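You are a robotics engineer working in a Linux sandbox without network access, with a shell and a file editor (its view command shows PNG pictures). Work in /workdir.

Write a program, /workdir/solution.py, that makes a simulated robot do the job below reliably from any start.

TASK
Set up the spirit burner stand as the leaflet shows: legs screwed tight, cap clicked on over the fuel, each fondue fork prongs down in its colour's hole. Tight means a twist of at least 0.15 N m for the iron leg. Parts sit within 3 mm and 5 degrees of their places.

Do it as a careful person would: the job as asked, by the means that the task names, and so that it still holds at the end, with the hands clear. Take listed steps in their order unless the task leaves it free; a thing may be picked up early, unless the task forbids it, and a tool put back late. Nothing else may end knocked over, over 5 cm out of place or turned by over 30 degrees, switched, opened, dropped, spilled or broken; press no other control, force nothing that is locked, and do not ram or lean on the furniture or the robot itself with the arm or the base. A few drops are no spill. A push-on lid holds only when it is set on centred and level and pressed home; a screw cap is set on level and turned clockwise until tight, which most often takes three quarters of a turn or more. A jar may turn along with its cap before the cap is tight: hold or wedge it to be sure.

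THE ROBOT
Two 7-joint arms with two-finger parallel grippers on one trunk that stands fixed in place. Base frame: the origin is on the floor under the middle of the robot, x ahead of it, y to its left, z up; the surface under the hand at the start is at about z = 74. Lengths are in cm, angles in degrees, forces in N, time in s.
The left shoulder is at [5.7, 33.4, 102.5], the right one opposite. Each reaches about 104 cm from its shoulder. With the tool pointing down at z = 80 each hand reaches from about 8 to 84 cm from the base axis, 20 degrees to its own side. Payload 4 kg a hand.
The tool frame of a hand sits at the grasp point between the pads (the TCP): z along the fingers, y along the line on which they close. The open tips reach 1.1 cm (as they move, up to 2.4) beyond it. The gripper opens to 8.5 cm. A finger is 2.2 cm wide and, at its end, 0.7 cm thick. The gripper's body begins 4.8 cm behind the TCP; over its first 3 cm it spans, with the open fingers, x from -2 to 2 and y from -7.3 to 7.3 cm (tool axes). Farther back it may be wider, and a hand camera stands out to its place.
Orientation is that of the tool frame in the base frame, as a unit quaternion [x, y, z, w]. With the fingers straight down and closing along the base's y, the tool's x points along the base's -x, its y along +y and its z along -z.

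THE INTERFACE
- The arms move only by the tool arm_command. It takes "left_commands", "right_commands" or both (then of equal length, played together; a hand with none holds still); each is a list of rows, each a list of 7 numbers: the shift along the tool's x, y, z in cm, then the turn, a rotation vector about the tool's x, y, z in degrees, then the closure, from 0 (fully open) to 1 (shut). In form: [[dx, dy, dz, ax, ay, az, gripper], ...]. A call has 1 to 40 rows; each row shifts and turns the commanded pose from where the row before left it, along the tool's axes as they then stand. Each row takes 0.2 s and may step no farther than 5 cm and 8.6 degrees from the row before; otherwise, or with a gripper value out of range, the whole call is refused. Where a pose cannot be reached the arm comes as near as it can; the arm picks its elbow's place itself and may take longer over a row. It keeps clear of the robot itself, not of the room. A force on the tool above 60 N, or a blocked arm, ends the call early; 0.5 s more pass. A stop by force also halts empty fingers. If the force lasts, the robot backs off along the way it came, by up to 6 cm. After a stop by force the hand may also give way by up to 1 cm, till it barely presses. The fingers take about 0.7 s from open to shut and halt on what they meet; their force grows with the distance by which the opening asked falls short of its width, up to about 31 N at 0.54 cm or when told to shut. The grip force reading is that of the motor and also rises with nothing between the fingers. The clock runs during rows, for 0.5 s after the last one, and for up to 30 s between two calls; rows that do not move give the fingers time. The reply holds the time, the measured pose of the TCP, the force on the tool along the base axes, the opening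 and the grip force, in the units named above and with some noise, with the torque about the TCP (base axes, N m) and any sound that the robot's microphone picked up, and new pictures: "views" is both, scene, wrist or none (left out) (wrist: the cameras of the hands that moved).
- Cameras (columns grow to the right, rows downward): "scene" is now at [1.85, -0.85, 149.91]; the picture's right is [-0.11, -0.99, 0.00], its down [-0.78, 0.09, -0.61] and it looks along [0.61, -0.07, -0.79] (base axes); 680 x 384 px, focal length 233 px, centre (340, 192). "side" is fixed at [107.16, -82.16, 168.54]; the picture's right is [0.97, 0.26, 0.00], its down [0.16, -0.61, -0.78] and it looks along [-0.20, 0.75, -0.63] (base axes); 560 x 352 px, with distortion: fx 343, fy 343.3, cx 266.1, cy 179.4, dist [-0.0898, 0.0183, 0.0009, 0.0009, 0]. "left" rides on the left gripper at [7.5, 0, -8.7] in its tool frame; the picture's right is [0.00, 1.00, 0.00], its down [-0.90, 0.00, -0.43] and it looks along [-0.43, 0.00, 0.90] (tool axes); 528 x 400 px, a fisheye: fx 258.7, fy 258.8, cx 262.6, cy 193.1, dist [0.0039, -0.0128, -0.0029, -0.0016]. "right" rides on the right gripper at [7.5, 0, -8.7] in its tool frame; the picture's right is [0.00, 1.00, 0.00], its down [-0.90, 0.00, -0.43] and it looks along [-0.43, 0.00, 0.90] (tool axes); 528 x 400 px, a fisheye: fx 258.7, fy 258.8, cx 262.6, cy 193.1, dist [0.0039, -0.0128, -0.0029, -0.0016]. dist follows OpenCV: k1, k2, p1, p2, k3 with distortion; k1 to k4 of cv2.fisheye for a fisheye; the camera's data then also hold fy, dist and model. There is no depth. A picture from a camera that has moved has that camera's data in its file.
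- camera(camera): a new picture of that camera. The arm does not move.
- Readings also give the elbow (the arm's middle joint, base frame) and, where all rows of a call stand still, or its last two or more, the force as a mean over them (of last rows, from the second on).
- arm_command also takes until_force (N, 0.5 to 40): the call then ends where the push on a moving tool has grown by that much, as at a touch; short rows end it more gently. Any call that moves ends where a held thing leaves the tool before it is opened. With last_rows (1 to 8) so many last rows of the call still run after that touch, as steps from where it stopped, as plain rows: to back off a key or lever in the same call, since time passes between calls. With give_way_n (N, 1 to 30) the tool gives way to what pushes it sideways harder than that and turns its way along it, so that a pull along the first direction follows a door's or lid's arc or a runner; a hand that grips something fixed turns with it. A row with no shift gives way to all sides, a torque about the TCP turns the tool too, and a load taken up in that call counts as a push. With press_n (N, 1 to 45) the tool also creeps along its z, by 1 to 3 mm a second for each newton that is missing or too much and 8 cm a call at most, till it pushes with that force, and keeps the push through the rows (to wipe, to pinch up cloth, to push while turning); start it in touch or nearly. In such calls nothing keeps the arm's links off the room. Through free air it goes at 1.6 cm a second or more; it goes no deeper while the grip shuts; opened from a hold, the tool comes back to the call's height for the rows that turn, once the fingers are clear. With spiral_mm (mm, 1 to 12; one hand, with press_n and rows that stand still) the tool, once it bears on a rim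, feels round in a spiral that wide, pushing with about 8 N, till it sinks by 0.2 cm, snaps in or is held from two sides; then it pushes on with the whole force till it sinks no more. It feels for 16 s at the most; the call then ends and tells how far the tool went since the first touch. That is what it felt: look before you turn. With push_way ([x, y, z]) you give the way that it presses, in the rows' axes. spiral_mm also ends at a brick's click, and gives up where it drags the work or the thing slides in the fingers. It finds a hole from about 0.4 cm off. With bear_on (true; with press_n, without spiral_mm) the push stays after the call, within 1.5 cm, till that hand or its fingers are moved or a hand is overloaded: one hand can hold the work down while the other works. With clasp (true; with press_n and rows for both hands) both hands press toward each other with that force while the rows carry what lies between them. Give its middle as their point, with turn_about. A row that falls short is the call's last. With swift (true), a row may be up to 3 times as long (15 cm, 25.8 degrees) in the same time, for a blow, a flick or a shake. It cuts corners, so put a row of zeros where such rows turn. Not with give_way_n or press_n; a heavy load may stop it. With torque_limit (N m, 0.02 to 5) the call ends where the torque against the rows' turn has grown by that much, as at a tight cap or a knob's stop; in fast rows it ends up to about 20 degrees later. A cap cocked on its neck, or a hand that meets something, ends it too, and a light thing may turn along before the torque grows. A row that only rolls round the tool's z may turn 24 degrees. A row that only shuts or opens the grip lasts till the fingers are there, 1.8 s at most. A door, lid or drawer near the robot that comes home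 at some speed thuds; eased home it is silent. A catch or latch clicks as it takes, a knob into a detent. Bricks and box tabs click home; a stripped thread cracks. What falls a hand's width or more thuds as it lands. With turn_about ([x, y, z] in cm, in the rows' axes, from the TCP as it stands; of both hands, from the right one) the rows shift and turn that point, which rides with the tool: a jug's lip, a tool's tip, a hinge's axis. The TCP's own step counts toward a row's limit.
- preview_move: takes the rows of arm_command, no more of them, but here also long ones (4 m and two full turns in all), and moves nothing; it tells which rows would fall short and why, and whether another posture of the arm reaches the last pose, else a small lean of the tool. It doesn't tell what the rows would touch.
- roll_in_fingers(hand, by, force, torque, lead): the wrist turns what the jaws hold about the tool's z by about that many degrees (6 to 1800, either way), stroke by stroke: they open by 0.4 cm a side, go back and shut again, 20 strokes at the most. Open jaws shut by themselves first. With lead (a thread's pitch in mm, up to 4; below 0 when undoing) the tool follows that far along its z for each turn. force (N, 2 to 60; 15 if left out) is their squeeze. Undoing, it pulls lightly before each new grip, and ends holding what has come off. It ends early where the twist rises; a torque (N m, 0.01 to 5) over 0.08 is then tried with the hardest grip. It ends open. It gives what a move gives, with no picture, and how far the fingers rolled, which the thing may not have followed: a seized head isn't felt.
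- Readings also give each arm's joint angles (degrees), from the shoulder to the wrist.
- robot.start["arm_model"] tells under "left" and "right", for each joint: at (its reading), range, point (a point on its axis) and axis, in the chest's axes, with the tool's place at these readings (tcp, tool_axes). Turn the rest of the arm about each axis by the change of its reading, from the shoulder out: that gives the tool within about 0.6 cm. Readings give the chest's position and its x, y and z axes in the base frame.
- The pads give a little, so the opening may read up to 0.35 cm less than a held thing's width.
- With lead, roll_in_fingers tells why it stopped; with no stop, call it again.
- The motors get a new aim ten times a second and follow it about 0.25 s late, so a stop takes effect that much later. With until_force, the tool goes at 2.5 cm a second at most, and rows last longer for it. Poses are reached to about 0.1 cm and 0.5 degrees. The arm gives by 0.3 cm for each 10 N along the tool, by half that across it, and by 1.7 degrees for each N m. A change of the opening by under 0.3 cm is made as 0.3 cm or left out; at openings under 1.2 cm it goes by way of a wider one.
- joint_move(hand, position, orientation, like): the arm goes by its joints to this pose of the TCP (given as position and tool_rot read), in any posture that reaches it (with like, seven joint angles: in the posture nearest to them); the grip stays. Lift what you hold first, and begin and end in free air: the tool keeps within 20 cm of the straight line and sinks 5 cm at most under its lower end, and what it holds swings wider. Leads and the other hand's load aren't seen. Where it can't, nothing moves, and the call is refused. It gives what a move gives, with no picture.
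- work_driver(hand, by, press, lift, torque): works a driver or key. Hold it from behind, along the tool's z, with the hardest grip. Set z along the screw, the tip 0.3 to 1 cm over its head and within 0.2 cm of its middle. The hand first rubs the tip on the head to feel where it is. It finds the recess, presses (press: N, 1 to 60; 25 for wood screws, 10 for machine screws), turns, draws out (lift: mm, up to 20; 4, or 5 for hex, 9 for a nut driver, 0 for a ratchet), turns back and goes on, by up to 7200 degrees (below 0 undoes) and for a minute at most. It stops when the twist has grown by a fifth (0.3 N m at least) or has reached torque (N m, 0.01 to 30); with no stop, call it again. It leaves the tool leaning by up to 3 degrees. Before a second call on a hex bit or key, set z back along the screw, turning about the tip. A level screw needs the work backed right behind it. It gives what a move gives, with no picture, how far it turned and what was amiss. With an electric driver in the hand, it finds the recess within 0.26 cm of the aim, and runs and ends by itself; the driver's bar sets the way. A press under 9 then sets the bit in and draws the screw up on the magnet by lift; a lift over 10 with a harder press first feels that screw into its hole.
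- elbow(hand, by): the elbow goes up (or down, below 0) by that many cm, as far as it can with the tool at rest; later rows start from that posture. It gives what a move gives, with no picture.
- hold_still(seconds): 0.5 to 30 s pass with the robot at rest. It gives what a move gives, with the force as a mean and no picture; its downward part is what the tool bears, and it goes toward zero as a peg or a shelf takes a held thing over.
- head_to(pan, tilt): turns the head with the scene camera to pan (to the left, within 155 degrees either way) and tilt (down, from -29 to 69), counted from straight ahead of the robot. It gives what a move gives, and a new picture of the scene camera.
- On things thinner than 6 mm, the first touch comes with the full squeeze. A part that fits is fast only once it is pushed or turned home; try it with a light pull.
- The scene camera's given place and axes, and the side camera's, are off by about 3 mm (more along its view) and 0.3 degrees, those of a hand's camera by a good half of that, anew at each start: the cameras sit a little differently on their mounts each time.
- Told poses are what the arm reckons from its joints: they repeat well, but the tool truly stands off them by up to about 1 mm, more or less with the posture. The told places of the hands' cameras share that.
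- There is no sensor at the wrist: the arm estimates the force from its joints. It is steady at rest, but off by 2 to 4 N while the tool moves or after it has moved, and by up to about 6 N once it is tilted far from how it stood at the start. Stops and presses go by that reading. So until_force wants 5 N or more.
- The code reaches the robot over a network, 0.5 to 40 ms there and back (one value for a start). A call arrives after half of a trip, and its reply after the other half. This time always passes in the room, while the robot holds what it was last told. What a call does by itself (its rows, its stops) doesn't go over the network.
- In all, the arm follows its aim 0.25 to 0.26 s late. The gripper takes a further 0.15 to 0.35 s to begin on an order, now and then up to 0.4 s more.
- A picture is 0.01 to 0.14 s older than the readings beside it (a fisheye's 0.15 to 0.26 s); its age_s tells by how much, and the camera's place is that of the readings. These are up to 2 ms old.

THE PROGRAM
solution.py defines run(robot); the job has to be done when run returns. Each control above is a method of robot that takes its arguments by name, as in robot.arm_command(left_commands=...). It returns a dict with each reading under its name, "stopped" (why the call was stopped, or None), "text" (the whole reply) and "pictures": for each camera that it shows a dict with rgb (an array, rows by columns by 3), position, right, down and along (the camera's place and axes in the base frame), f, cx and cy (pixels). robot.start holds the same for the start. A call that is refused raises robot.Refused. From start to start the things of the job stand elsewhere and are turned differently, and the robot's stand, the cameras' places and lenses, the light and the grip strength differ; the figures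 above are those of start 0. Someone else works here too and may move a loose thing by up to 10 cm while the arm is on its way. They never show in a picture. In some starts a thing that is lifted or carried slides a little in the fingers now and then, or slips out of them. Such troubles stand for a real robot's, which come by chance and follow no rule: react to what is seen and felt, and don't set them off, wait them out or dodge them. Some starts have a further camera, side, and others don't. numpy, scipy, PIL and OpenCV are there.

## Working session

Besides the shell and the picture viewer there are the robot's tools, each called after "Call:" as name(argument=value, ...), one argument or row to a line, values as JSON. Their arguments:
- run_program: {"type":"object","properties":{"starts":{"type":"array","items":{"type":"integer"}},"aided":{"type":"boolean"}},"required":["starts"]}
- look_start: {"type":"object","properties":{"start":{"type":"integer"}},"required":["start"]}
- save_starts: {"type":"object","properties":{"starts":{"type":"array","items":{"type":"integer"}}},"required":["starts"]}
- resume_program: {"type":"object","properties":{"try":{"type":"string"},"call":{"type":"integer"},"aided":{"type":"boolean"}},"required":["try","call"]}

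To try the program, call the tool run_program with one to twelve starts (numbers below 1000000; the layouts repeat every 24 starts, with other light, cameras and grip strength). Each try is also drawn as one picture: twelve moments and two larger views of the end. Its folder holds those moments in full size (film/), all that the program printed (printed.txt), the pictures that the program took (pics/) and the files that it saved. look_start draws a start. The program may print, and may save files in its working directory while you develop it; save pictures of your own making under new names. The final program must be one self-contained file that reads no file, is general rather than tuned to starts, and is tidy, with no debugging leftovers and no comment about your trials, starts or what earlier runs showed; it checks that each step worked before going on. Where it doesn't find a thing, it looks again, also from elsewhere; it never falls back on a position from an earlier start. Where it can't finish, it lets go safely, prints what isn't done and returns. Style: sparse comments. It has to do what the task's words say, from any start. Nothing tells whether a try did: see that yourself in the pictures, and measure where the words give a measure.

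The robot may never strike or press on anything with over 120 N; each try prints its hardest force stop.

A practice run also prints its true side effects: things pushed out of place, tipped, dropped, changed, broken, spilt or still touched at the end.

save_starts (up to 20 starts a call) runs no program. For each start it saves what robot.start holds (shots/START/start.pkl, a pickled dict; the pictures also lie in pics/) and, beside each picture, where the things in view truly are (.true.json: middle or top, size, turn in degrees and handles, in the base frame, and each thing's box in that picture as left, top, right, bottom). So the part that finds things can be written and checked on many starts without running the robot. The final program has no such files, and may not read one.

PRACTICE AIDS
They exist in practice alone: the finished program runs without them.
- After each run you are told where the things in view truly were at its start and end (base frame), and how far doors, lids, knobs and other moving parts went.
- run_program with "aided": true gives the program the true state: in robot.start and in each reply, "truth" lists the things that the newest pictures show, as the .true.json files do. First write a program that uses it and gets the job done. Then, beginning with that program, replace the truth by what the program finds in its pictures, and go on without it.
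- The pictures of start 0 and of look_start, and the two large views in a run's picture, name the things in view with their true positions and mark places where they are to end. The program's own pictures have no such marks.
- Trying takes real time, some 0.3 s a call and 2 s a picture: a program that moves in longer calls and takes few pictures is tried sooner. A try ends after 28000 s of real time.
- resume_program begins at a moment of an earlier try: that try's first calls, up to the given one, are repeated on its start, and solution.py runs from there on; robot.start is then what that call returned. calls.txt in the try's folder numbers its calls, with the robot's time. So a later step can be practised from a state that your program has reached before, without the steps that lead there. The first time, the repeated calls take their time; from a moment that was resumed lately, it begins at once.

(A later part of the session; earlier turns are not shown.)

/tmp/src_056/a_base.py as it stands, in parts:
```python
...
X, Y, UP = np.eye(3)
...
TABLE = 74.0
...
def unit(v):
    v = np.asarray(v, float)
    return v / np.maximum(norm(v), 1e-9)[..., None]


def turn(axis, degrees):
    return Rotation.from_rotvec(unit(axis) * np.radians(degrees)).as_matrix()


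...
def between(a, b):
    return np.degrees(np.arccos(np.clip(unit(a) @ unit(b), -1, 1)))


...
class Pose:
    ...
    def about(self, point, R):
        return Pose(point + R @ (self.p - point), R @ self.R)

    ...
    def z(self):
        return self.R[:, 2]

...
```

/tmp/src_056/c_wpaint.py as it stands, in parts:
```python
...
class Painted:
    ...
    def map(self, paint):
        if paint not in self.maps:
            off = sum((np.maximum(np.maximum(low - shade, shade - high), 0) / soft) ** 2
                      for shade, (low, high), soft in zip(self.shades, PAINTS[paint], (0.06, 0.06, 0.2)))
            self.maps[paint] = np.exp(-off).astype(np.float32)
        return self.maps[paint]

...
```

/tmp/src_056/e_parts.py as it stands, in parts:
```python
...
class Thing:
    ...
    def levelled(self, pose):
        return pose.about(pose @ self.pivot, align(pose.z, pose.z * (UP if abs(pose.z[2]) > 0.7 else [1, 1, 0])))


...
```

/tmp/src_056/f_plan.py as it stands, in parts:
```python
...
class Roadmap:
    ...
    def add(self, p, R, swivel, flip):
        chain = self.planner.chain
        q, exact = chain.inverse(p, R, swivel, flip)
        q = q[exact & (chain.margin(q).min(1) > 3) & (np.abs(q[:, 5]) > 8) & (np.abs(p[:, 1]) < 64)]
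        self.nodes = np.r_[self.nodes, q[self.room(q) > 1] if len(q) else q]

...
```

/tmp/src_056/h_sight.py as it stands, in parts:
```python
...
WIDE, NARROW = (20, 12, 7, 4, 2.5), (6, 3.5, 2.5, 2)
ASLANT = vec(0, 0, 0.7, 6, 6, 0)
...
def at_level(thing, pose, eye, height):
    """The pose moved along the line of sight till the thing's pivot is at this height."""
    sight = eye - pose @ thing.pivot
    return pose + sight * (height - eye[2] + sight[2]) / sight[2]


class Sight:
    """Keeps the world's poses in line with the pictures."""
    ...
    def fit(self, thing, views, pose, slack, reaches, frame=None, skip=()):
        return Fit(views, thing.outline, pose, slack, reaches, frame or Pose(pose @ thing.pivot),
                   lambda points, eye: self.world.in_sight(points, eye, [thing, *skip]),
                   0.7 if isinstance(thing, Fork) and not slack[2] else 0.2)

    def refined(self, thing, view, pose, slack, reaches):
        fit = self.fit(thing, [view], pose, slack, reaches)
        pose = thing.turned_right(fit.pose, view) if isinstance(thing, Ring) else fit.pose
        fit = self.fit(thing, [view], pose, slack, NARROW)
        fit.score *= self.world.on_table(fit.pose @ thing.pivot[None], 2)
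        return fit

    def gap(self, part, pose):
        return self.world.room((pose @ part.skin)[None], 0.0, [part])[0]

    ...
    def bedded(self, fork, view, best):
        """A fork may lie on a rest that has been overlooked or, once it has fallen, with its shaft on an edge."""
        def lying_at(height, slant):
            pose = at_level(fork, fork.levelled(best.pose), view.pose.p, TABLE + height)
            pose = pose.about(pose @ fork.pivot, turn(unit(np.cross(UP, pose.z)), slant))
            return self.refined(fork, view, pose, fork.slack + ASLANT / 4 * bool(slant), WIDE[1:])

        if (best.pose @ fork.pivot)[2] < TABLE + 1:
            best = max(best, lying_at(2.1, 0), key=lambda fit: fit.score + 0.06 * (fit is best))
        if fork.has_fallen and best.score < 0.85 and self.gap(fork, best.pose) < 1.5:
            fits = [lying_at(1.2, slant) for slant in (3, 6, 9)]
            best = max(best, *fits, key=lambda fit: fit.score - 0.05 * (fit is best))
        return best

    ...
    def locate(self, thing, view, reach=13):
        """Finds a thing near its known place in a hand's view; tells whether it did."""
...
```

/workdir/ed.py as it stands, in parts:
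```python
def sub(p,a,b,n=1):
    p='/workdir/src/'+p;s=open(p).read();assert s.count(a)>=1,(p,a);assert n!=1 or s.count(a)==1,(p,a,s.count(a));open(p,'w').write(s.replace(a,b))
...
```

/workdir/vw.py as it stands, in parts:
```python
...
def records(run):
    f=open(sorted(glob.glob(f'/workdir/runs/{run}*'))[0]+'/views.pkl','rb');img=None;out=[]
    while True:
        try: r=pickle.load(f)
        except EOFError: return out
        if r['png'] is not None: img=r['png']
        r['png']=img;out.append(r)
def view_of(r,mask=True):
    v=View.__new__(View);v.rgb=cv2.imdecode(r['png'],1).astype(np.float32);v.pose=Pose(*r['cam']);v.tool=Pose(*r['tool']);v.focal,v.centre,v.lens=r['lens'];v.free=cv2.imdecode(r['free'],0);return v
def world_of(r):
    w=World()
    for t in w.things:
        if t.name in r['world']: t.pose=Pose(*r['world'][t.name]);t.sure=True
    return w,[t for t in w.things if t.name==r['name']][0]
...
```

```bash
cd /workdir && cat t96.py && cat mk.sh && ls runs 2>/dev/null | tail -5; ls | head -150
```

```text
from vw import *
for run,name,a,b in (('053_start184','blue fork',750,940),('052_start177','fork',0,9999)):
  R=records(run);seen=set();last={}
  for r in R:
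    if name in r['name'] and 'rest' not in r['name'] and r['kind']=='locate' and a<=r['n']<=b and r['n'] not in seen:
        seen.add(r['n']);w,f=world_of(r);S=Sight(w);f.has_fallen=True
        p=Pose(*r['pose'])
        if p.z[2]>.5: continue
        if r['n'] in (864,927): f.sure=False
        v=view_of(r);T=[t for t in r['truth'] if f.colour+' dip' in t['name']][0]
        ok=S.locate(f,v);q=f.pose
        z=T['centre'][2]+6.5*np.cos(np.radians(T['tilt']))
        if run[2]=='3' or abs((q@f.pivot)[2]-z)>0.3: print(r['n'],ok,'true z %.2f t%d'%(z,T['tilt']),f"z{(q@f.pivot)[2]:.2f} t{between(q.z,UP):.0f} off {norm((q@(11*UP)-T['centre'])[:2]):.1f}")
#!/bin/bash
# mk.sh [steps] [run call done]: with run, the world is rebuilt as logged before that call
cd /workdir; cat src/[a-y]_*.py > solution.py; echo -e "\n\nSTEPS = ${1:-12}" >> solution.py
if [ -n "$2" ]; then python - $2 $3 $4 >> solution.py <<'PY'
from vw import *
r=[r for r in records(sys.argv[1]) if r['n']<=int(sys.argv[2])][-1]
m=json.loads(json.dumps(start(0)['arm_model'],default=lambda a:np.asarray(a).tolist()))
print('RESUME =',dict(world={k:(v[0].tolist(),v[1].tolist()) for k,v in r['world'].items()},done=int(sys.argv[3]),model=m))
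PY
else echo "RESUME = None" >> solution.py; fi
cat dev_log.py >> solution.py; python -c "import ast;ast.parse(open('solution.py').read())"
056_start207
056_start208
056_start209
056_start210
056_start211
base.py
cal0.py
dev_data.py
dev_log.py
dry.py
e1.py
e2.py
e3.py
e4.py
e5.py
e6.py
e7.py
e8.py
ed.py
exp1.py
exp_common.py
geo.py
gripS.pkl
heads.py
leaf.pkl
lib.py
looks.pkl
lp.py
mk.sh
mkup.sh
mont.py
pics
reg.py
routes.pkl
runs
sb.py
sb2.py
shots
solution.py
src
start0
sv.py
t1.py
t10.py
t11.py
t12.py
t13.py
t14.py
t15.py
t16.py
t17.py
t18.py
t19.py
t2.py
t20.py
t21.py
t22.py
t23.py
t24.py
t25.py
t26.py
t27.py
t28.py
t29.py
t3.py
t30.py
t31.py
t32.py
t33.py
t34.py
t35.py
t36.py
t37.py
t38.py
t39.py
t4.py
t40.py
t41.py
t42.py
t43.py
t44.py
t45.py
t46.py
t47.py
t48.py
t49.py
t5.py
t50.py
t51.py
t52.py
t53.py
t54.py
t55.py
t56.py
t57.py
t57.sh
t58.py
t59.py
t6.py
t60.py
t61.py
t62.py
t63.py
t64.py
t65.py
t66.py
t67.py
t7.py
t70.py
t71.py
t72.py
t73.py
t74.py
t75.py
t76.py
t77.py
t78.py
t8.py
t80.py
t81.py
t82.py
t83.py
t84.py
t85.py
t86.py
t87.py
t88.py
t89.py
t9.py
t90.py
t91.py
t92.py
t93.py
t94.py
t95.py
t96.py
t97.py
t98.py
tr.py
tune.py
v
vw.py
x_flip.py
x_leaf.py
x_upset.py
```

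```bash
cd /workdir && grep -n "has_fallen" -r src dev_log.py && cat vw.py && sed -n '/^class Fork/,/^class [A-EG-Z]/p' src/e_parts.py
```

```text
src/e_parts.py:419:        self.colour, self.has_fallen = colour, False
src/e_parts.py:502:        self.sure, self.has_fallen = False, True
src/e_parts.py:514:        for width, gape, places in narrow * (self.has_fallen and not fine):
src/h_sight.py:225:        if fork.has_fallen and best.score < 0.85 and self.gap(fork, best.pose) < 1.5:
from lib import *
def records(run):
    f=open(sorted(glob.glob(f'/workdir/runs/{run}*'))[0]+'/views.pkl','rb');img=None;out=[]
    while True:
        try: r=pickle.load(f)
        except EOFError: return out
        if r['png'] is not None: img=r['png']
        r['png']=img;out.append(r)
def view_of(r,mask=True):
    v=View.__new__(View);v.rgb=cv2.imdecode(r['png'],1).astype(np.float32);v.pose=Pose(*r['cam']);v.tool=Pose(*r['tool']);v.focal,v.centre,v.lens=r['lens'];v.free=cv2.imdecode(r['free'],0);return v
def world_of(r):
    w=World()
    for t in w.things:
        if t.name in r['world']: t.pose=Pose(*r['world'][t.name]);t.sure=True
    return w,[t for t in w.things if t.name==r['name']][0]
def draw(v,pose,edges,found,label,px=480,full=False,gain=1.3):
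    E=pose@edges[:,:3];found=np.zeros(len(E),bool) if found is None or len(found)!=len(E) else found
    P=v.project(E) if len(E) else np.array([[264,200.]]);c=(P.min(0)+P.max(0))/2;r=int(np.ptp(P,axis=0).max()/2*1.15+14)
    if full or r>170: c,r=(264,264),264
    S=max(1,round(px/2/r));im=show(v,[],S,gain)
    cs,_=cv2.findContours(cv2.resize(v.free,None,fx=S,fy=S,interpolation=cv2.INTER_NEAREST),cv2.RETR_LIST,cv2.CHAIN_APPROX_NONE);cv2.drawContours(im,cs,-1,(255,120,0),1)
    for u,k in zip(P,found): x,y=np.round((u+.5)*S-1).astype(int);cv2.rectangle(im,(x,y),(x+1,y+1),(0,255,0) if k else (0,0,255),-1)
    im=np.pad(im,((300*S,)*2,(300*S,)*2,(0,0)));x,y=((np.array(c)-r+300)*S).astype(int);im=cv2.resize(im[y:y+2*r*S,x:x+2*r*S],(px,px),interpolation=cv2.INTER_AREA)
    cv2.putText(im,label,(4,16),0,.5,(0,255,255),1);return im
if __name__=='__main__':
    R=records(sys.argv[1]);ims=[]
    for a in sys.argv[2:]:
        full=a.endswith('f');n,_,name=a.rstrip('f').partition(':')
        rs=[r for r in R if r['n']==int(n) and name in r['name']]
        r=rs[-1] if name else rs[0]
        ims.append(draw(view_of(r),Pose(*r['pose']),r['edges'],r['found'],f"{r['n']} {r['name']} {r['score']:.2f}",480 if len(sys.argv)>5 else 640,full))
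    mont(ims,'v/a.png',min(4,len(ims)))
class Fork(Part):
    """Its origin is between the points of the prongs, its z runs to the handle."""
    handle = Solid([-0.55, -0.55, 13], [0.55, 0.55, 22], bevel=0.1)
    solids = (handle, Solid([-0.2, -0.4, 0], [0.2, 0.4, 13]))
    width, gape, play, tolerance = 1.1, 3.0, 1.1, 2.5
    pivot, sliding = 17.5 * UP, vec(0.06, 0.1, 0.8, 0.5, 0.5, 0.5)

    def __init__(self, colour):
        super().__init__(colour + " fork")
        self.colour, self.has_fallen = colour, False
        beside = np.r_[lattice([0], [-1.5, 1.5], [14, 17.5, 21]), lattice([0], [0], [23.2])]
        self.looks = [Look([patch(colour, [0, 0, 17.5])],
                           [patch(colour, lattice([0], [0], np.linspace(13.4, 21.6, 9))), patch("ground", beside)],
                           lying([0, 0, TABLE + 0.55], 0), self.pivot, 180, 6, 0.5)]

    def outline(self, eye):
        shaft = unhidden(wire(2.8 * UP, 12.6 * UP, 0.42, eye), eye, [self.handle])
        handle = self.handle.outline(eye, TINTS[self.colour], 0.25)
        ends = handle[np.abs(handle[:, 5]) < 0.5]
        return np.r_[handle, ends, ends, shaft]

    def spun(self, pose, degrees=180):
        return pose.about(pose @ self.pivot, turn(pose.R[:, 0], degrees))

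    def shaft(self, pose, view):
        """How plainly a shaft shows at about its place."""
        def along(trial):
            line = wire(3 * UP, 12 * UP, 0.42, trial.inverse() @ view.pose.p)
            *_, fall, seen = edge_profiles(view, line, trial, 2)
            return np.median(fall[seen], 0).max() if seen.sum() > 9 else 0

        return max(along(self.spun(pose, off)) for off in range(-6, 7))

    def turned_right(self, pose, view):
        """The lying pose or its reverse: as the fork is known to point or, if it is not, as its steel shows."""
        def plain(trial):
            # A seam in the table passes for a shaft, but not for prongs.
            return np.tanh(10 * self.shaft(trial, view)) + max(self.prongs(trial, view)[1], 0.25)

        known = self.sure and not self.stands
        return max((pose, self.spun(pose)), key=lambda trial: trial.z @ self.pose.z if known else plain(trial))

    def in_view(self, pose, view):
        return view.sees(view.project(pose @ [[0, 0, -0.3], [0, 0, 2.3]])).all()

    def is_reversed(self, pose, view):
        return self.in_view(pose, view) and self.prongs(pose, view)[1] + 3 * self.shaft(pose, view) < 0.5

    def prongs(self, pose, view):
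        """The point, in the fork's frame, between the points of the prongs as they show, and how plainly they do."""
        ys, zs = np.arange(-30, 31) * 0.025, np.arange(-120, 220) * 0.05
        pixels = view.project(pose @ lattice([0], ys, zs)).reshape(len(ys), len(zs), 2)
        strip = ndimage.gaussian_filter(view.sample(view.rgb, pixels), (1, 1.5, 0))

        def contrast(odd, colour):
            return np.tanh(10 * np.maximum(odd, 0) / (colour.mean(2) + 25)) * view.sees(pixels)[24:37]

        def line(at):
            left, middle, right = (strip[24 + at + k:37 + at + k] for k in (-9, 0, 9))
            return contrast(np.minimum(norm(middle - left), norm(middle - right)) - norm(left - right) / 3, middle)

        def mean(shown, first, last):
            return np.mean([np.roll(shown, -k, 1) for k in range(first, last)], 0)

        pair, gap = (np.sqrt(line(-12) * line(12)) + line(-12) + line(12)) / 3, strip[24:37]
        ends = mean(pair, -2, 10) - mean(pair, -14, -2) + mean(pair, 34, 46) - mean(pair, 49, 61)
        crotch = contrast(norm(mean(gap, 43, 46) - mean(gap, 47, 50)) / 4, gap)
        score = mean(pair, -2, 46) + 0.3 * ends + 0.2 * crotch
        likely = score - 0.8 * np.tanh((zs / 1.5) ** 2)
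        near = np.exp(30 * (likely - likely.max()))
        i, j = ndimage.center_of_mass(near * (near > 0.1))
        return vec(0, ys[24] + 0.025 * i, zs[0] + 0.05 * j), score[round(i), round(j)]

    def trued(self, pose, view, pads):
        """The pose swung about the pads so that the prongs lie where they show."""
        seen, plain = self.prongs(pose, view)
        if plain < 0.6 or not self.in_view(pose, view):
            return pose
        eye, arm = view.pose.p, pose.p - pads.p
        ray = unit(pose @ seen - eye)
        nearest = eye + ray * (ray @ (pads.p - eye)) - pads.p
        return pose.about(pads.p, align(arm, nearest + ray * np.sqrt(max(arm @ arm - nearest @ nearest, 0))))

    @property
    def stands(self):
        return self.pose.z[2] > 0.7

    @property
    def slant(self):
        return 35 if self.stands else 8

    def dropped(self):
        self.sure, self.has_fallen = False, True

    def laid(self, spot):
        return [lying(spot + 0.55 * UP - 13 * heading(yaw), yaw) for yaw in range(0, 360, 30)]

    def stood(self, spot):
        return []

    def holds(self, pose, fine):
        """Where it has fallen close beside something, barely open fingers may find room at its handle or shaft."""
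        holds, pose = super().holds(pose, fine), self.levelled(pose)
        yaw, narrow = bearing(pose.z), ((self.width, 1.8, (14.2, 19)), (0.36, 1.25, (11.3, 8.5)))
        for width, gape, places in narrow * (self.has_fallen and not fine):
            grasps = []
            for along, aside, tilt, side in itertools.product(places, (0, 0.2, -0.2), (0, 20, -20), (0, 180)):
                point = pose @ (along * UP) + aside * heading(yaw + 90)
                grasps.append((pinch(point, yaw + side, tilt, width, point[2] - 0.42), 3 + 4 * abs(aside)))
            holds.append(Hold(pose, width, gape, grasps))
        return holds

    def grasps(self, pose, fine):
        """A fine one leans toward the prongs, so that they stay in the camera's sight."""
        point, yaw = pose @ (15.8 * UP), bearing(pose.z)
        if fine:
            floor = max(point[2] - 1.1, TABLE + 0.1)
            return [(pinch(point, yaw, -tilt, self.width, floor), abs(tilt - 45) / 15) for tilt in (50, 45, 40)]
        return [(pinch(point, yaw + side, tilt, self.width, point[2] - 0.42), abs(tilt) / 30)
                for tilt in range(-45, 46, 15) for side in (0, 180)]


class World:
```

```bash
cd /workdir && python t96.py 2>&1 | head -50 > /tmp/with.txt; python - <<'E'
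from ed import *
sub('h_sight.py','''        if (best.pose @ fork.pivot)[2] < TABLE + 1:
            best = max(best, lying_at(2.1, 0), key=lambda fit: fit.score + 0.06 * (fit is best))
        if fork.has_fallen and best.score < 0.85 and self.gap(fork, best.pose) < 1.5:
''','''        if (best.pose @ fork.pivot)[2] < TABLE + 1:
            best = max(best, lying_at(2.1, 0), key=lambda fit: fit.score + 0.06 * (fit is best))
        raised = (best.pose @ fork.pivot)[2] > TABLE + 1.5
        if fork.has_fallen and raised and best.score < 0.75 and self.gap(fork, best.pose) < 1.5:
''')
E
cat lib.py | head -20; python t96.py 2>&1 | head -50 > /tmp/w2.txt; paste /tmp/with.txt /tmp/w2.txt
```

```text
import glob,pickle,json,time,sys,os
for _f in sorted(glob.glob('/workdir/src/[a-y]_*.py')): exec(compile(open(_f).read(),_f,'exec'))
np.set_printoptions(precision=3,suppress=True,linewidth=170)
from mont import mont
from tr import truth
def start(s): return pickle.load(open(f'/workdir/shots/{s}/start.pkl','rb'))
def loadpic(f):
    d=json.load(open(f[:-4]+'.json')); d={k:(np.array(v,float) if isinstance(v,list) else v) for k,v in d.items()}
    d['rgb']=cv2.imread(f)[:,:,::-1].copy(); return d
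def show(view,pts=(),S=2,gain=1.0,crop=None,cols=((0,0,255),(0,255,0),(255,0,0),(255,0,255))):
    im=(255*(np.clip(view.rgb,0,255)/255)**(1/gain)).astype(np.uint8)[:,:,::-1]
    im=cv2.resize(im,None,fx=S,fy=S,interpolation=cv2.INTER_CUBIC)
    for k,P in enumerate(pts):
        for u in (view.project(P) if np.shape(P)[-1]==3 else np.array(P)):
            x,y=np.round((u+.5)*S-.5).astype(int)
            if 0<=x<im.shape[1]-1 and 0<=y<im.shape[0]-1: im[y:y+(2 if S>2 else 1),x:x+(2 if S>2 else 1)]=cols[k%4]
    if crop is not None:
        c,r=crop;x,y=np.clip(np.array(c)-r,0,None).astype(int)*S;im=im[y:y+2*r*S,x:x+2*r*S]
    return im
def true_pose(t):
754 True true z 75.33 t95 z74.55 t90 off 0.3	754 True true z 75.33 t95 z74.55 t90 off 0.3
759 True true z 75.33 t95 z76.55 t90 off 0.3	759 True true z 75.33 t95 z76.55 t90 off 0.3
771 True true z 75.33 t95 z76.55 t90 off 0.2	771 True true z 75.33 t95 z76.55 t90 off 0.2
774 True true z 75.33 t95 z76.55 t90 off 0.3	774 True true z 75.33 t95 z76.55 t90 off 0.3
777 True true z 75.33 t95 z76.86 t104 off 0.8	777 True true z 75.33 t95 z76.86 t104 off 0.8
794 True true z 75.01 t97 z74.55 t90 off 0.3	794 True true z 75.01 t97 z74.55 t90 off 0.3
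800 True true z 75.01 t97 z75.02 t97 off 0.2	800 True true z 75.01 t97 z74.55 t90 off 0.1
803 True true z 75.01 t97 z74.97 t98 off 0.6	803 True true z 75.01 t97 z74.55 t90 off 1.4
815 True true z 75.01 t97 z75.18 t99 off 1.8	815 True true z 75.01 t97 z74.55 t90 off 1.6
818 True true z 75.01 t97 z75.08 t96 off 0.2	818 True true z 75.01 t97 z75.08 t96 off 0.2
830 True true z 75.01 t97 z74.94 t99 off 0.2	830 True true z 75.01 t97 z76.10 t90 off 0.2
833 True true z 75.01 t97 z74.96 t99 off 0.2	833 True true z 75.01 t97 z74.96 t99 off 0.2
836 True true z 75.01 t97 z74.97 t96 off 0.1	836 True true z 75.01 t97 z74.55 t90 off 0.4
864 True true z 74.50 t90 z74.55 t90 off 0.1	864 True true z 74.50 t90 z74.55 t90 off 0.1
869 True true z 74.50 t90 z74.55 t90 off 13.0	869 True true z 74.50 t90 z74.55 t90 off 13.0
872 True true z 74.50 t90 z74.55 t90 off 13.0	872 True true z 74.50 t90 z74.55 t90 off 13.0
875 True true z 74.50 t90 z74.55 t90 off 12.9	875 True true z 74.50 t90 z74.55 t90 off 12.9
898 True true z 74.50 t90 z74.55 t90 off 13.0	898 True true z 74.50 t90 z74.55 t90 off 13.0
903 True true z 74.50 t90 z74.55 t90 off 13.1	903 True true z 74.50 t90 z74.55 t90 off 13.1
906 True true z 74.50 t90 z74.55 t90 off 13.1	906 True true z 74.50 t90 z74.55 t90 off 13.1
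909 True true z 74.50 t90 z74.55 t90 off 13.1	909 True true z 74.50 t90 z74.55 t90 off 13.1
927 True true z 74.50 t90 z74.55 t90 off 0.0	927 True true z 74.50 t90 z74.55 t90 off 0.0
932 True true z 74.50 t90 z74.55 t90 off 13.1	932 True true z 74.50 t90 z74.55 t90 off 13.1
935 True true z 74.50 t90 z74.55 t90 off 13.0	935 True true z 74.50 t90 z74.55 t90 off 13.0
938 True true z 74.50 t90 z74.55 t90 off 13.0	938 True true z 74.50 t90 z74.55 t90 off 13.0
718 True true z 76.10 t90 z75.58 t94 off 0.2	
```

```bash
cd /workdir && cat > t99.py <<'E'
from vw import *
def probe(S,fork,view):
    Sight.bedded_=Sight.bedded
    got={}
    def spy(self,fork,view,best):
        def lying_at(height, slant):
            pose = at_level(fork, fork.levelled(best.pose), view.pose.p, TABLE + height)
            pose = pose.about(pose @ fork.pivot, turn(unit(np.cross(UP, pose.z)), slant))
            return self.refined(fork, view, pose, fork.slack + ASLANT / 4 * bool(slant), WIDE[1:])
        got['best']=(round((best.pose@fork.pivot)[2],2),round(best.score,2))
        got['low']=round(lying_at(0.55,0).score,2);got['up']=round(lying_at(2.1,0).score,2)
        got['sl']=[round(lying_at(1.2,s).score,2) for s in (3,6,9)];got['gap']=round(self.gap(fork,best.pose),1)
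        return best
    Sight.bedded=spy;S.locate(fork,view);Sight.bedded=Sight.bedded_;return got
for run,name,a,b in (('053_start184','blue fork',750,840),('052_start177','fork',700,730),('056_start207','fork',660,745)):
  R=records(run);seen=set()
  for r in R:
    if name in r['name'] and 'rest' not in r['name'] and r['kind']=='locate' and a<=r['n']<=b and r['n'] not in seen:
        seen.add(r['n']);w,f=world_of(r);S=Sight(w);f.has_fallen=True
        p=Pose(*r['pose'])
        if p.z[2]>.5: continue
        v=view_of(r);T=[t for t in r['truth'] if f.colour+' dip' in t['name']]
        if not T: continue
        T=T[0];z=T['centre'][2]+6.5*np.cos(np.radians(T['tilt']))
        g=probe(S,f,v);w,f=world_of(r);S=Sight(w);f.has_fallen=True;S.locate(f,v);q=f.pose
        print(run[-3:],r['n'],'true %.2f t%d'%(z,T['tilt']),{k:(tuple(map(float,x)) if np.ndim(x) else float(x)) for k,x in g.items()},f"-> z{(q@f.pivot)[2]:.2f} t{between(q.z,UP):.0f}")
E
python t99.py
```

```text
184 754 true 75.33 t95 {'best': (74.55, 0.89), 'low': 0.89, 'up': 0.77, 'sl': (0.78, 0.91, 0.97), 'gap': -0.7} -> z74.55 t90
184 759 true 75.33 t95 {'best': (76.55, 0.82), 'low': 0.52, 'up': 0.78, 'sl': (0.65, 0.66, 0.65), 'gap': -0.0} -> z76.55 t90
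184 771 true 75.33 t95 {'best': (76.55, 0.76), 'low': 0.53, 'up': 0.75, 'sl': (0.58, 0.59, 0.6), 'gap': 0.2} -> z76.55 t90
184 774 true 75.33 t95 {'best': (76.55, 0.56), 'low': 0.35, 'up': 0.57, 'sl': (0.39, 0.39, 0.42), 'gap': 0.2} -> z76.55 t90
184 777 true 75.33 t95 {'best': (76.86, 0.79), 'low': 0.27, 'up': 0.52, 'sl': (0.27, 0.48, 0.47), 'gap': 0.6} -> z76.86 t104
184 794 true 75.01 t97 {'best': (74.55, 0.98), 'low': 0.98, 'up': 0.79, 'sl': (0.97, 0.97, 0.96), 'gap': -0.8} -> z74.55 t90
184 800 true 75.01 t97 {'best': (74.55, 0.72), 'low': 0.72, 'up': 0.63, 'sl': (0.76, 0.9, 0.86), 'gap': -0.8} -> z74.55 t90
184 803 true 75.01 t97 {'best': (74.55, 0.81), 'low': 0.81, 'up': 0.53, 'sl': (0.87, 0.87, 0.88), 'gap': -0.9} -> z74.55 t90
184 815 true 75.01 t97 {'best': (74.55, 0.71), 'low': 0.71, 'up': 0.65, 'sl': (0.7, 0.69, 0.71), 'gap': -0.9} -> z74.55 t90
184 818 true 75.01 t97 {'best': (76.1, 0.73), 'low': 0.74, 'up': 0.73, 'sl': (0.9, 0.91, 0.91), 'gap': -0.0} -> z75.08 t96
184 830 true 75.01 t97 {'best': (76.1, 0.8), 'low': 0.73, 'up': 0.8, 'sl': (0.75, 0.86, 0.85), 'gap': -0.0} -> z76.10 t90
184 833 true 75.01 t97 {'best': (76.1, 0.71), 'low': 0.76, 'up': 0.7, 'sl': (0.85, 0.87, 0.83), 'gap': -0.0} -> z74.96 t99
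184 836 true 75.01 t97 {'best': (74.55, 0.76), 'low': 0.76, 'up': 0.71, 'sl': (0.89, 0.9, 0.88), 'gap': -0.8} -> z74.55 t90
177 718 true 76.10 t90 {'best': (76.1, 0.84), 'low': 0.81, 'up': 0.84, 'sl': (0.9, 0.88, 0.86), 'gap': -0.0} -> z76.10 t90
177 721 true 76.10 t90 {'best': (76.1, 0.94), 'low': 0.84, 'up': 0.93, 'sl': (0.93, 0.91, 0.87), 'gap': -0.0} -> z76.10 t90
177 724 true 76.10 t90 {'best': (76.1, 0.86), 'low': 0.63, 'up': 0.86, 'sl': (0.86, 0.71, 0.72), 'gap': -0.0} -> z76.10 t90
207 669 true 74.50 t90 {'best': (74.55, 0.84), 'low': 0.82, 'up': 0.75, 'sl': (0.7, 0.69, 0.59), 'gap': -0.0} -> z74.55 t90
207 674 true 74.50 t90 {'best': (74.55, 0.91), 'low': 0.91, 'up': 0.88, 'sl': (0.97, 0.97, 0.97), 'gap': -0.2} -> z74.55 t90
207 677 true 74.50 t90 {'best': (74.97, 0.89), 'low': 0.75, 'up': 0.72, 'sl': (0.9, 0.89, 0.89), 'gap': -0.2} -> z74.97 t95
207 690 true 74.50 t90 {'best': (74.55, 0.83), 'low': 0.83, 'up': 0.8, 'sl': (0.81, 0.78, 0.75), 'gap': -0.3} -> z74.55 t90
207 693 true 74.50 t90 {'best': (74.55, 0.82), 'low': 0.82, 'up': 0.8, 'sl': (0.82, 0.81, 0.78), 'gap': -0.2} -> z74.55 t90
207 696 true 74.50 t90 {'best': (74.55, 0.8), 'low': 0.77, 'up': 0.72, 'sl': (0.8, 0.82, 0.81), 'gap': -0.2} -> z74.55 t90
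207 714 true 74.50 t90 {'best': (74.55, 0.9), 'low': 0.9, 'up': 0.76, 'sl': (0.72, 0.69, 0.67), 'gap': -0.1} -> z74.55 t90
207 719 true 74.50 t90 {'best': (74.55, 0.89), 'low': 0.89, 'up': 0.87, 'sl': (0.97, 0.97, 0.97), 'gap': -0.2} -> z74.55 t90
207 722 true 74.50 t90 {'best': (74.55, 0.78), 'low': 0.77, 'up': 0.71, 'sl': (0.87, 0.85, 0.86), 'gap': -0.2} -> z74.55 t90
207 735 true 74.50 t90 {'best': (74.55, 0.76), 'low': 0.76, 'up': 0.71, 'sl': (0.73, 0.71, 0.69), 'gap': -0.3} -> z74.55 t90
207 738 true 74.50 t90 {'best': (74.55, 0.84), 'low': 0.84, 'up': 0.78, 'sl': (0.82, 0.83, 0.79), 'gap': -0.3} -> z74.55 t90
207 741 true 74.50 t90 {'best': (74.55, 0.76), 'low': 0.76, 'up': 0.68, 'sl': (0.8, 0.83, 0.77), 'gap': -0.2} -> z74.55 t90
```

```bash
cd /workdir && cat src/a_base.py src/b_arm.py src/g_arm.py src/z_run.py
```

```text
"""Sets up the spirit burner stand: cup, fuel, cap, legs, pot ring, caquelon, forks."""
import copy
import itertools
import re

import cv2
import numpy as np
from scipy import ndimage
from scipy.sparse.csgraph import dijkstra
from scipy.spatial.transform import Rotation

X, Y, UP = np.eye(3)
DOWN = np.diag([-1.0, 1.0, -1.0])
HANDS = ("left", "right")
TABLE = 74.0


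def vec(*values):
    return np.array(values, float)


def norm(v):
    return np.linalg.norm(v, axis=-1)


def unit(v):
    v = np.asarray(v, float)
    return v / np.maximum(norm(v), 1e-9)[..., None]


def turn(axis, degrees):
    return Rotation.from_rotvec(unit(axis) * np.radians(degrees)).as_matrix()


def heading(degrees):
    a = np.radians(degrees)
    return np.stack([np.cos(a), np.sin(a), 0 * a], -1)


def bearing(v):
    return np.degrees(np.arctan2(v[1], v[0]))


def wrap(degrees, period=360.0):
    return (degrees + period / 2) % period - period / 2


def between(a, b):
    return np.degrees(np.arccos(np.clip(unit(a) @ unit(b), -1, 1)))


def at_height(p, z):
    return vec(p[0], p[1], z)


def align(a, b):
    """The shortest turn that takes direction a to direction b."""
    axis = np.cross(a, b)
    return turn(axis if norm(axis) > 1e-9 else np.cross(a, [0.6, 0.8, 0.01]), between(a, b))


class Pose:
    def __init__(self, p, R=np.eye(3)):
        self.p, self.R = np.array(p, float), np.array(R, float)

    def __matmul__(self, other):
        if isinstance(other, Pose):
            return Pose(self.p + self.R @ other.p, self.R @ other.R)
        return self.p + np.asarray(other, float) @ self.R.T

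    def __add__(self, shift):
        return Pose(self.p + shift, self.R)

    def inverse(self):
        return Pose(-self.R.T @ self.p, self.R.T)

    def back(self, distance):
        return self + -distance * self.z

    def about(self, point, R):
        return Pose(point + R @ (self.p - point), R @ self.R)

    def twist_to(self, other):
        return Rotation.from_matrix(self.R.T @ other.R).as_rotvec(degrees=True)

    def toward(self, other, part):
        R = Rotation.from_rotvec(self.twist_to(other) * part, degrees=True).as_matrix()
        return Pose(self.p + (other.p - self.p) * part, self.R @ R)

    @property
    def z(self):
        return self.R[:, 2]

    @property
    def yaw(self):
        return bearing(self.R[:, 0])


def flat(p, yaw=0.0):
    return Pose(p, turn(UP, yaw))


def tool_axes(yaw, tilt=0.0):
    """Fingers down, the camera looking toward yaw; tilt swings the fingers that way too."""
    return turn(UP, yaw) @ turn(Y, -tilt) @ DOWN


class Failed(Exception):
    pass


class Kinematics:
    """The arm's chain, reckoned from its straight posture."""

    def __init__(self, model, chest):
        self.low, self.high = np.array(model["range"], float).T
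        self.axes = unit(model["axis"]) @ chest.R.T
        self.points = chest @ model["point"]
        self.tcp = chest @ model["tcp"]
        self.tool = Rotation.from_matrix(chest.R @ np.array(model["tool_axes"]).T).as_matrix()
        points, axes, tcp, tool = self.forward(-np.array([model["at"]], float))
        self.points, self.axes, self.tcp, self.tool = points[0], axes[0], tcp[0], tool[0]
        self.wrist_in_tool = self.tool.T @ (self.points[5] - self.tcp)
        a, b = self.axes[4], self.axes[5]
        self.wrist_frame = np.array([unit(np.cross(b, a)), unit(np.cross(a, np.cross(b, a))), a]).T

    def chain(self, q):
        R = np.broadcast_to(np.eye(3), (len(q), 3, 3))
        t = np.zeros((len(q), 3))
        points, axes = [], []
        for j in range(q.shape[1]):
            points.append(t + R @ self.points[j])
            axes.append(R @ self.axes[j])
            R = R @ Rotation.from_rotvec(np.radians(q[:, j, None]) * self.axes[j]).as_matrix()
            t = points[-1] - R @ self.points[j]
        return np.stack(points, 1), np.stack(axes, 1), t, R

    def forward(self, q):
        points, axes, t, R = self.chain(q)
        return points, axes, t + R @ self.tcp, R @ self.tool

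    def inverse(self, p, R, swivel, flip):
        """Joint angles for many poses at a given third joint and wrist side, and which exist."""
        wrist = p + R @ self.wrist_in_tool
        d = wrist - self.points[1]
        upper, fore = norm(self.points[3] - self.points[1]), norm(self.points[5] - self.points[3])
        span = np.clip(norm(d), 20, upper + fore - 0.2)
        bend = np.arccos((span ** 2 - upper ** 2 - fore ** 2) / (2 * upper * fore))
        q = np.zeros((len(p), 4))
        q[:, 2], q[:, 3] = swivel, np.degrees(bend)
        _, _, t, F = self.chain(q)
        w = t + F @ self.points[5] - self.points[1]
        lean = np.arccos(np.clip(d[:, 2] / np.hypot(w[:, 0], w[:, 2]), -1, 1))
        q[:, 1] = np.degrees(lean - np.arctan2(w[:, 0], w[:, 2]))
        out = np.arctan2(w[:, 1], np.hypot(w[:, 0], w[:, 2]) * np.sin(lean))
        q[:, 0] = np.degrees(np.arctan2(d[:, 1], d[:, 0]) - out) * np.sign(self.axes[0, 2])
        free = [0, 1, 3]
        for _ in range(5):
            points, axes, t, F = self.chain(q)
            w = t + F @ self.points[5]
            miss = wrist - w
            J = np.cross(axes[:, free], w[:, None] - points[:, free])
            step = np.linalg.solve(J @ J.transpose(0, 2, 1) + 0.5 * np.eye(3), J @ miss[..., None])
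            q[:, free] += np.clip(np.degrees(step[..., 0]), -10, 10)
        M = self.wrist_frame.T @ F.transpose(0, 2, 1) @ R @ self.tool.T @ self.wrist_frame
        side = np.where(flip, -1.0, 1.0)
        rest = np.degrees([np.arctan2(side * M[:, 1, 2], side * M[:, 0, 2]),
                           side * np.arccos(np.clip(M[:, 2, 2], -1, 1)),
                           np.arctan2(side * M[:, 2, 1], -side * M[:, 2, 0])]).T
        q = wrap(np.c_[q, rest])
        return q, norm(miss) < 0.3

    def margin(self, q):
        return np.minimum(q - self.low, self.high - q)




class Slipped(Failed):
    pass


class Link:
    """The robot, with its newest readings."""

    def __init__(self, robot):
        self.robot, self.readings, self.sounds = robot, dict(robot.start), []

    def call(self, control, **arguments):
        try:
            reply = getattr(self.robot, control)(**arguments)
        except self.robot.Refused as refusal:
            raise Failed(f"{control} was refused: {refusal}") from None
        self.readings.update(reply)
        if reply.get("heard"):
            self.sounds.append(str(reply["heard"]))
        return reply


GRIPPER_LINES = np.array([
    ((0.7, -4.26, 1.04), (-0.4, -4.26, 1.04), Y), ((-1.01, -4.26, 0.16), (-1.02, -4.26, -2.05), Y),
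    ((0.86, -5.48, -0.26), (0.78, -5.54, -1.92), -Y), ((1.27, -7.28, -4.52), (1.23, -7.09, -6.33), -Y),
    ((1.93, -2.75, -5.18), (1.97, -2.27, -5.74), Y), ((1.92, -3.51, -6.04), (1.9, -2.88, -6.79), -Y),
    ((-1.08, -6.04, -5.06), (-1.1, -5.87, -6.39), Y), ((1.36, -1.31, -5.07), (1.36, -0.79, -5.07), UP),
    ((1.35, -0.53, -5.12), (1.39, -0.13, -5.25), UP)])
GRIPPER_EDGES = np.concatenate([segment(a, b, outward, DARK, norm(a - b) / 5.5)
                                for a, b, outward in np.r_[GRIPPER_LINES, GRIPPER_LINES * [1, -1, 1]]])


class Arm:
    def __init__(self, hand, link, world):
        start = link.readings
        chest = Pose(start["chest position"], np.array(start["chest axes"]).T)
        self.hand, self.link, self.world = hand, link, world
        self.planner = Planner(hand, Kinematics(start["arm_model"][hand], chest), world)
        self.other, self.load = None, None
        self.closure = 1 - min(self.opening / 8.5, 1)
        self.mount, self.own_views = MOUNT, []
        self.rng = np.random.default_rng(1)

    def read(self, name):
        return np.array(self.link.readings[f"{self.hand}_{name}"], float)

    @property
    def pose(self):
        return Pose(self.read("position"), Rotation.from_quat(self.read("tool_rot")).as_matrix())

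    @property
    def joints(self):
        return self.read("joint angles")

    @property
    def opening(self):
        return float(self.read("opening"))

    @property
    def is_parked(self):
        return joint_distance(self.joints, self.planner.parked) < 15

    def spheres(self, joints=None):
        points, radii, _, _ = self.planner.links((self.joints if joints is None else joints)[None])
        return np.c_[points[0], radii]

    def call(self, control, **arguments):
        reply = self.link.call(control, **arguments)
        if self.load and not self.load.fast:
            part = self.load.part
            if self.opening < 0.6 * self.load.hold.width - 0.1:
                self.load = None
                part.dropped()
                raise Slipped(f"the {part.name} slipped out of the fingers")
            part.pose = self.pose @ self.load.in_tool
        return reply

    def rows(self, rows, **options):
        rows = [[*map(float, row), float(self.closure)] for row in rows]
        for first in range(0, len(rows), 40):
            reply = self.call("arm_command", **{f"{self.hand}_commands": rows[first:first + 40]}, **options)
            if reply["stopped"]:
                break
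        return reply

    def line(self, goal, step=2.0, **options):
        """Moves straight; tells whether it was stopped on the way."""
        start = self.pose
        twist, shift = start.twist_to(goal), goal.p - start.p
        count = int(max(norm(shift) / step, norm(twist) / 6)) + 1
        rows = [[*start.toward(goal, i / count).R.T @ shift / count, *twist / count] for i in range(count)]
        return bool(self.rows(rows, **options)["stopped"])

    def settle(self, goal):
        """Works off what the last move left over; tells whether the tool bears on something."""
        free = self.read("force")
        for _ in range(4):
            if norm(goal.p - self.pose.p) < 0.025 and norm(self.pose.twist_to(goal)) < 0.15:
                break
            self.line(goal)
            if norm(self.read("force") - free) > 9:
                return True
        return False

    def grip(self, opening):
        self.closure = float(np.clip(1 - opening / 8.5, 0, 1))
        self.rows(np.zeros((2, 6)))

    def release(self, opening):
        self.load = None
        self.grip(opening)

    def travel(self, goal, planned=()):
        """Goes to these joint angles by a free way; where a swing fails, by another."""
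        for attempt in range(4):
            if joint_distance(self.joints, goal) < 0.3:
                return
            roadmap = Roadmap(self.planner, self.joints, goal, self.opening, self.load, self.other.spheres())
            way, planned = roadmap.route(self.rng, planned), ()
            try:
                if not way:
                    raise Failed(f"the {self.hand} arm finds no free way")
                for stop in way:
                    for q in np.linspace(self.joints, stop, attempt + 2)[1:]:
                        self.swing(q)
                return
            except Failed as trouble:
                if isinstance(trouble, Slipped) or attempt == 3:
                    raise

    def swing(self, q):
        pose = self.planner.pose(q)
        reply = self.call("joint_move", hand=self.hand, position=pose.p.tolist(), like=q.tolist(),
                          orientation=Rotation.from_matrix(pose.R).as_quat().tolist())
        if reply["stopped"]:
            raise Failed(f"the {self.hand} arm was stopped: {reply['stopped']}")

    def park(self):
        if not self.is_parked:
            self.travel(self.planner.parked)

    def look(self):
        self.call("hold_still", seconds=0.5)
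        picture = self.call("camera", camera=self.hand)["pictures"][self.hand]
        if self.opening > 8.45 and len(self.own_views) < 8:
            self.calibrate(picture)
        return View(picture, self.mount, self.opening)

    def calibrate(self, picture):
        """Finds how the camera sits on the hand from the open gripper's outline."""
        view = View(picture)
        view.pose = MOUNT
        self.own_views.append(view)
        slack = [0.25, 0.25, 0.3, 0.2, 0.2, 0.2]
        fit = Fit(self.own_views, lambda eye: GRIPPER_EDGES, HERE, slack, (18, 10, 5, 3, 2), HERE)
        if fit.score > 0.5:
            self.mount = fit.pose.inverse() @ MOUNT


def run(robot):
    Job(robot).run()
```

```bash
cd /workdir && cat src/j_finder.py src/k_handler.py
```

```text
class Finder:
    """Moves the head and the hands so as to see things."""

    def __init__(self, link, world, arms, sight, chooser):
        self.link, self.world, self.arms, self.sight, self.chooser = link, world, arms, sight, chooser

    def head_view(self, pan=0, tilt=52):
        for arm in self.arms:
            arm.park()
        self.link.call("head_to", pan=pan, tilt=tilt)
        return View(self.link.call("camera", camera="scene")["pictures"]["scene"])

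    def view_from(self, arm, joints):
        arm.other.park()
        if arm.opening < 8.45:
            arm.grip(8.5)
        arm.travel(joints)
        return arm.look()

    def inspect(self, thing, looks=2, reach=13):
        """Looks at the thing's place from close by; tells whether it is there."""
        used = []
        for _ in range(looks):
            arm, joints = self.chooser.viewpoint(thing, used)
            if arm is None:
                break
            view = self.view_from(arm, joints)
            used.append(view.pose.p)
            if self.sight.locate(thing, view, reach):
                return True
        return False

    def wide_views(self):
        """Views of the table, first by the head and then by the hands."""
        for pan, tilt in ((0, 52), (25, 48), (-25, 48)):
            yield self.head_view(pan, tilt)
        for x, y in ((50, 42), (78, 38), (78, 0), (52, 0), (50, -42), (78, -38)):
            tools = [aimed_at(vec(x, y, TABLE), 42, yaw, tilt) for yaw in range(0, 360, 30) for tilt in (-25, -5, 15)]
            arm, joints = self.chooser.best_posture(tools, [between(tool.R @ MOUNT.z, -UP) / 15 for tool in tools])
            if arm is not None:
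                yield self.view_from(arm, joints)

    def confirm(self, thing):
        """Checks the thing's supposed places one after the other."""
        guesses = ([thing.pose] if thing.pose is not None else []) + thing.hints
        thing.hints = []
        for guess in guesses:
            self.world.put(thing, guess)
            if self.inspect(thing):
                return True
            thing.refuted.append(guess)
        thing.pose = None
        return False

    def seek(self, thing):
        """Looks all over the table for a thing; tells whether it is found."""
        for least in (0.55, 0.4):
            thing.refuted = []
            for view in self.wide_views():
                self.sight.survey(view, [thing], least)
                if self.confirm(thing):
                    return True
        return False

    def find(self, thing):
        if not (thing.sure or self.confirm(thing) or self.seek(thing)):
            raise Failed(f"the {thing.name} is nowhere to be seen")

    def find_leaflet(self):
        """Looks with the hands too unless the head sees it plainly; takes the sighting that the views bear out best."""
        leaflet, views, found = self.world.leaflet, [], []
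        for view in self.wide_views():
            views.append(view)
            found.append(self.sight.leaflet_in(view))
            if found[-1][0] > PLAIN and view.tool is None:
                break
        scores = [score * self.sight.fit(leaflet, views, pose, leaflet.slack, NARROW).score for score, pose in found]
        leaflet.pose = found[np.argmax(scores)][1]

    def refresh(self):
        """Looks over the table, closely at whatever is not where it was, and everywhere for what is missing."""
        view = self.head_view()
        score, pose = self.sight.leaflet_in(view)
        if score > PLAIN:
            self.world.leaflet.pose = pose
        self.sight.survey(view)
        unsure = [thing for thing in self.world.known([self.world.leaflet, self.world.rest]) if not thing.sure]
        for thing in sorted(unsure, key=lambda thing: thing.centre[1]):
            self.confirm(thing)
        for thing in [self.world.board, *self.world.parts]:
            if thing.pose is None:
                self.seek(thing)


class Handler:
    """Picks parts up, carries them and sets them down."""

    def __init__(self, world, sight, chooser):
        self.world, self.sight, self.chooser = world, sight, chooser

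    def reach_for(self, part, plan):
        """Brings the open fingers around the part, looking on the way if it is loose."""
        arm = plan.arm
        arm.other.park()
        arm.grip(plan.hold.gape)
        arm.travel(plan.above_part)
        planned, jaws = part.pose @ plan.grip, hand_spheres(plan.hold.gape)
        for distance in (3.5, 0.0, None):
            found = part.home or self.sight.locate(part, arm.look(), 0 if distance is None else 13)
            if not found and distance is not None:
                part.sure = False
                raise Failed(f"the {part.name} is not where it was")
            tool = part.pose @ plan.grip
            room = arm.planner.hand_room(tool.p[None], tool.R[None], jaws, self.chooser.skipped(part))[0][0]
            if norm(tool.p - planned.p) > 0.4 + 0.4 * (distance or 0) or norm(tool.twist_to(planned)) > 8 or room < 0:
                raise Failed(f"the {part.name} has moved")
            planned = tool
            if distance is not None and arm.line(tool.back(distance), 0.8, until_force=9):
                part.sure = False
                raise Failed(f"the fingers met something at the {part.name}")
        arm.settle(planned)

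    def grasp(self, part, plan):
        arm = plan.arm
        part.spoilt.append(plan.grip)
        self.reach_for(part, plan)
        arm.grip(0)
        if abs(arm.opening - plan.hold.width) > 0.4 or arm.opening < 0.18:
            part.sure = False
            raise Failed(f"the fingers missed the {part.name}")
        part.spoilt.pop()

    def take(self, part, plan):
        self.grasp(part, plan)
        part.upset &= bool(part.pose.z[2] < 0.7)
        part.home, plan.arm.load = None, Load(part, plan.grip.inverse(), plan.hold)

    def pick(self, part, plan):
        arm = plan.arm
        self.take(part, plan)
        arm.line(arm.pose + LIFT * UP, 1.0)
        view = arm.look()
        self.check_load(arm, view)
        if isinstance(part, Fork) and part.is_reversed(part.pose, view):
            arm.load.in_tool = part.spun(arm.load.in_tool)
            raise Failed(f"the {part.name} is held the wrong way round")

    def check_load(self, arm, view):
        """Measures how the part lies in the fingers, where it slides mostly downward, a fork lengthwise."""
        load = arm.load
        part, before, across = load.part, view.tool @ load.in_tool, view.tool.R[:, 1]
        level = unit(np.cross(across, -UP))
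        axes = before.R if isinstance(part, Fork) else np.c_[level, across, np.cross(level, across)]
        pads = Pose(view.tool.back(0.8 - finger_tip(arm.opening)).p, axes)
        before = part.trued(before, view, pads)
        fit = self.sight.fit(part, [view], before, part.steady, NARROW, pads)
        for drop in (0, 0.8, 1.6, 3.2, -0.8, -1.6) if fit.score < 0.85 else ():
            slid = self.sight.fit(part, [view], before + drop * pads.z, part.sliding, WIDE, pads)
            fit = slid if slid.score > fit.score + 0.12 else fit
            if fit.score > 0.7:
                break
        seen = part.trued(fit.pose if fit.score > 0.4 else before, view, pads)
        load.in_tool = view.tool.inverse() @ seen
        part.pose = arm.pose @ load.in_tool

    def bring_to(self, arm, pose):
        """Moves the held part straight to this pose, stopping at a touch."""
        return arm.line(pose @ arm.load.in_tool.inverse(), 1.0, until_force=9)

    def lower(self, arm, pose, entry):
        """Lowers the held part till it bears on something; returns how far above the pose that is."""
        tool, above = pose @ arm.load.in_tool.inverse(), (entry + 0.3) * UP
        if not (self.bring_to(arm, pose + above) or arm.settle(tool + above)):
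            arm.line(tool + -0.6 * UP, 0.14, until_force=6)
        return arm.load.part.pose.p[2] - pose.p[2]

    def feel(self, arm):
        """Feels round for the seat; tells whether the part sank in or is held from two sides."""
        down = arm.pose.R.T @ -UP
        reply = arm.rows(np.zeros((8, 6)), press_n=7, spiral_mm=3, push_way=down.tolist())
        return "held from two sides" in reply["text"]

    def let_go(self, arm):
        load = arm.load
        arm.release(min(load.hold.width + load.part.play, load.hold.gape))
        arm.line(arm.pose.back(HOVER - 2), 1.5)

    def set_down(self, plan):
        arm, part = plan.arm, plan.arm.load.part
        arm.travel(plan.above_goal, plan.way)
        self.check_load(arm, arm.look())
        if self.lower(arm, plan.goal + plan.drop * UP, 0.3) > 0.8:
            self.world.cluttered.append(part.centre)
            raise Failed(f"the {part.name} met something on the way down")
        self.let_go(arm)
        part.pose = plan.goal
        part.sure = self.sight.locate(part, arm.look())

    def move(self, part, plan):
        """Takes the part to a place on the table."""
        self.pick(part, plan)
        self.set_down(plan)

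    def put_aside(self, arm):
        """Lays the held part on a free spot or, failing that, on whatever is under it."""
        part = arm.load.part
        arm.line(arm.pose + 5 * UP, 1.0, until_force=12)
        self.check_load(arm, arm.look())
        plan = self.chooser.way_down(arm)
        try:
            if plan:
                self.set_down(plan)
        finally:
            if arm.load:
                arm.line(Pose(at_height(arm.pose.p, TABLE), arm.pose.R), 0.4, until_force=6)
                self.let_go(arm)
                part.dropped()

    def drag(self, plan):
        arm, board = plan.arm, self.world.board
        shift = plan.goal.p - board.pose.p
        self.grasp(board, plan)
        start = arm.pose
        arm.line(start + shift, 0.5, until_force=25)
        self.world.put(board, board.pose + (arm.pose.p - start.p) * [1, 1, 0])
        arm.grip(plan.hold.gape)
        arm.line(arm.pose.back(HOVER), 1.5)
        board.sure = False
        self.sight.locate(board, arm.look())
```

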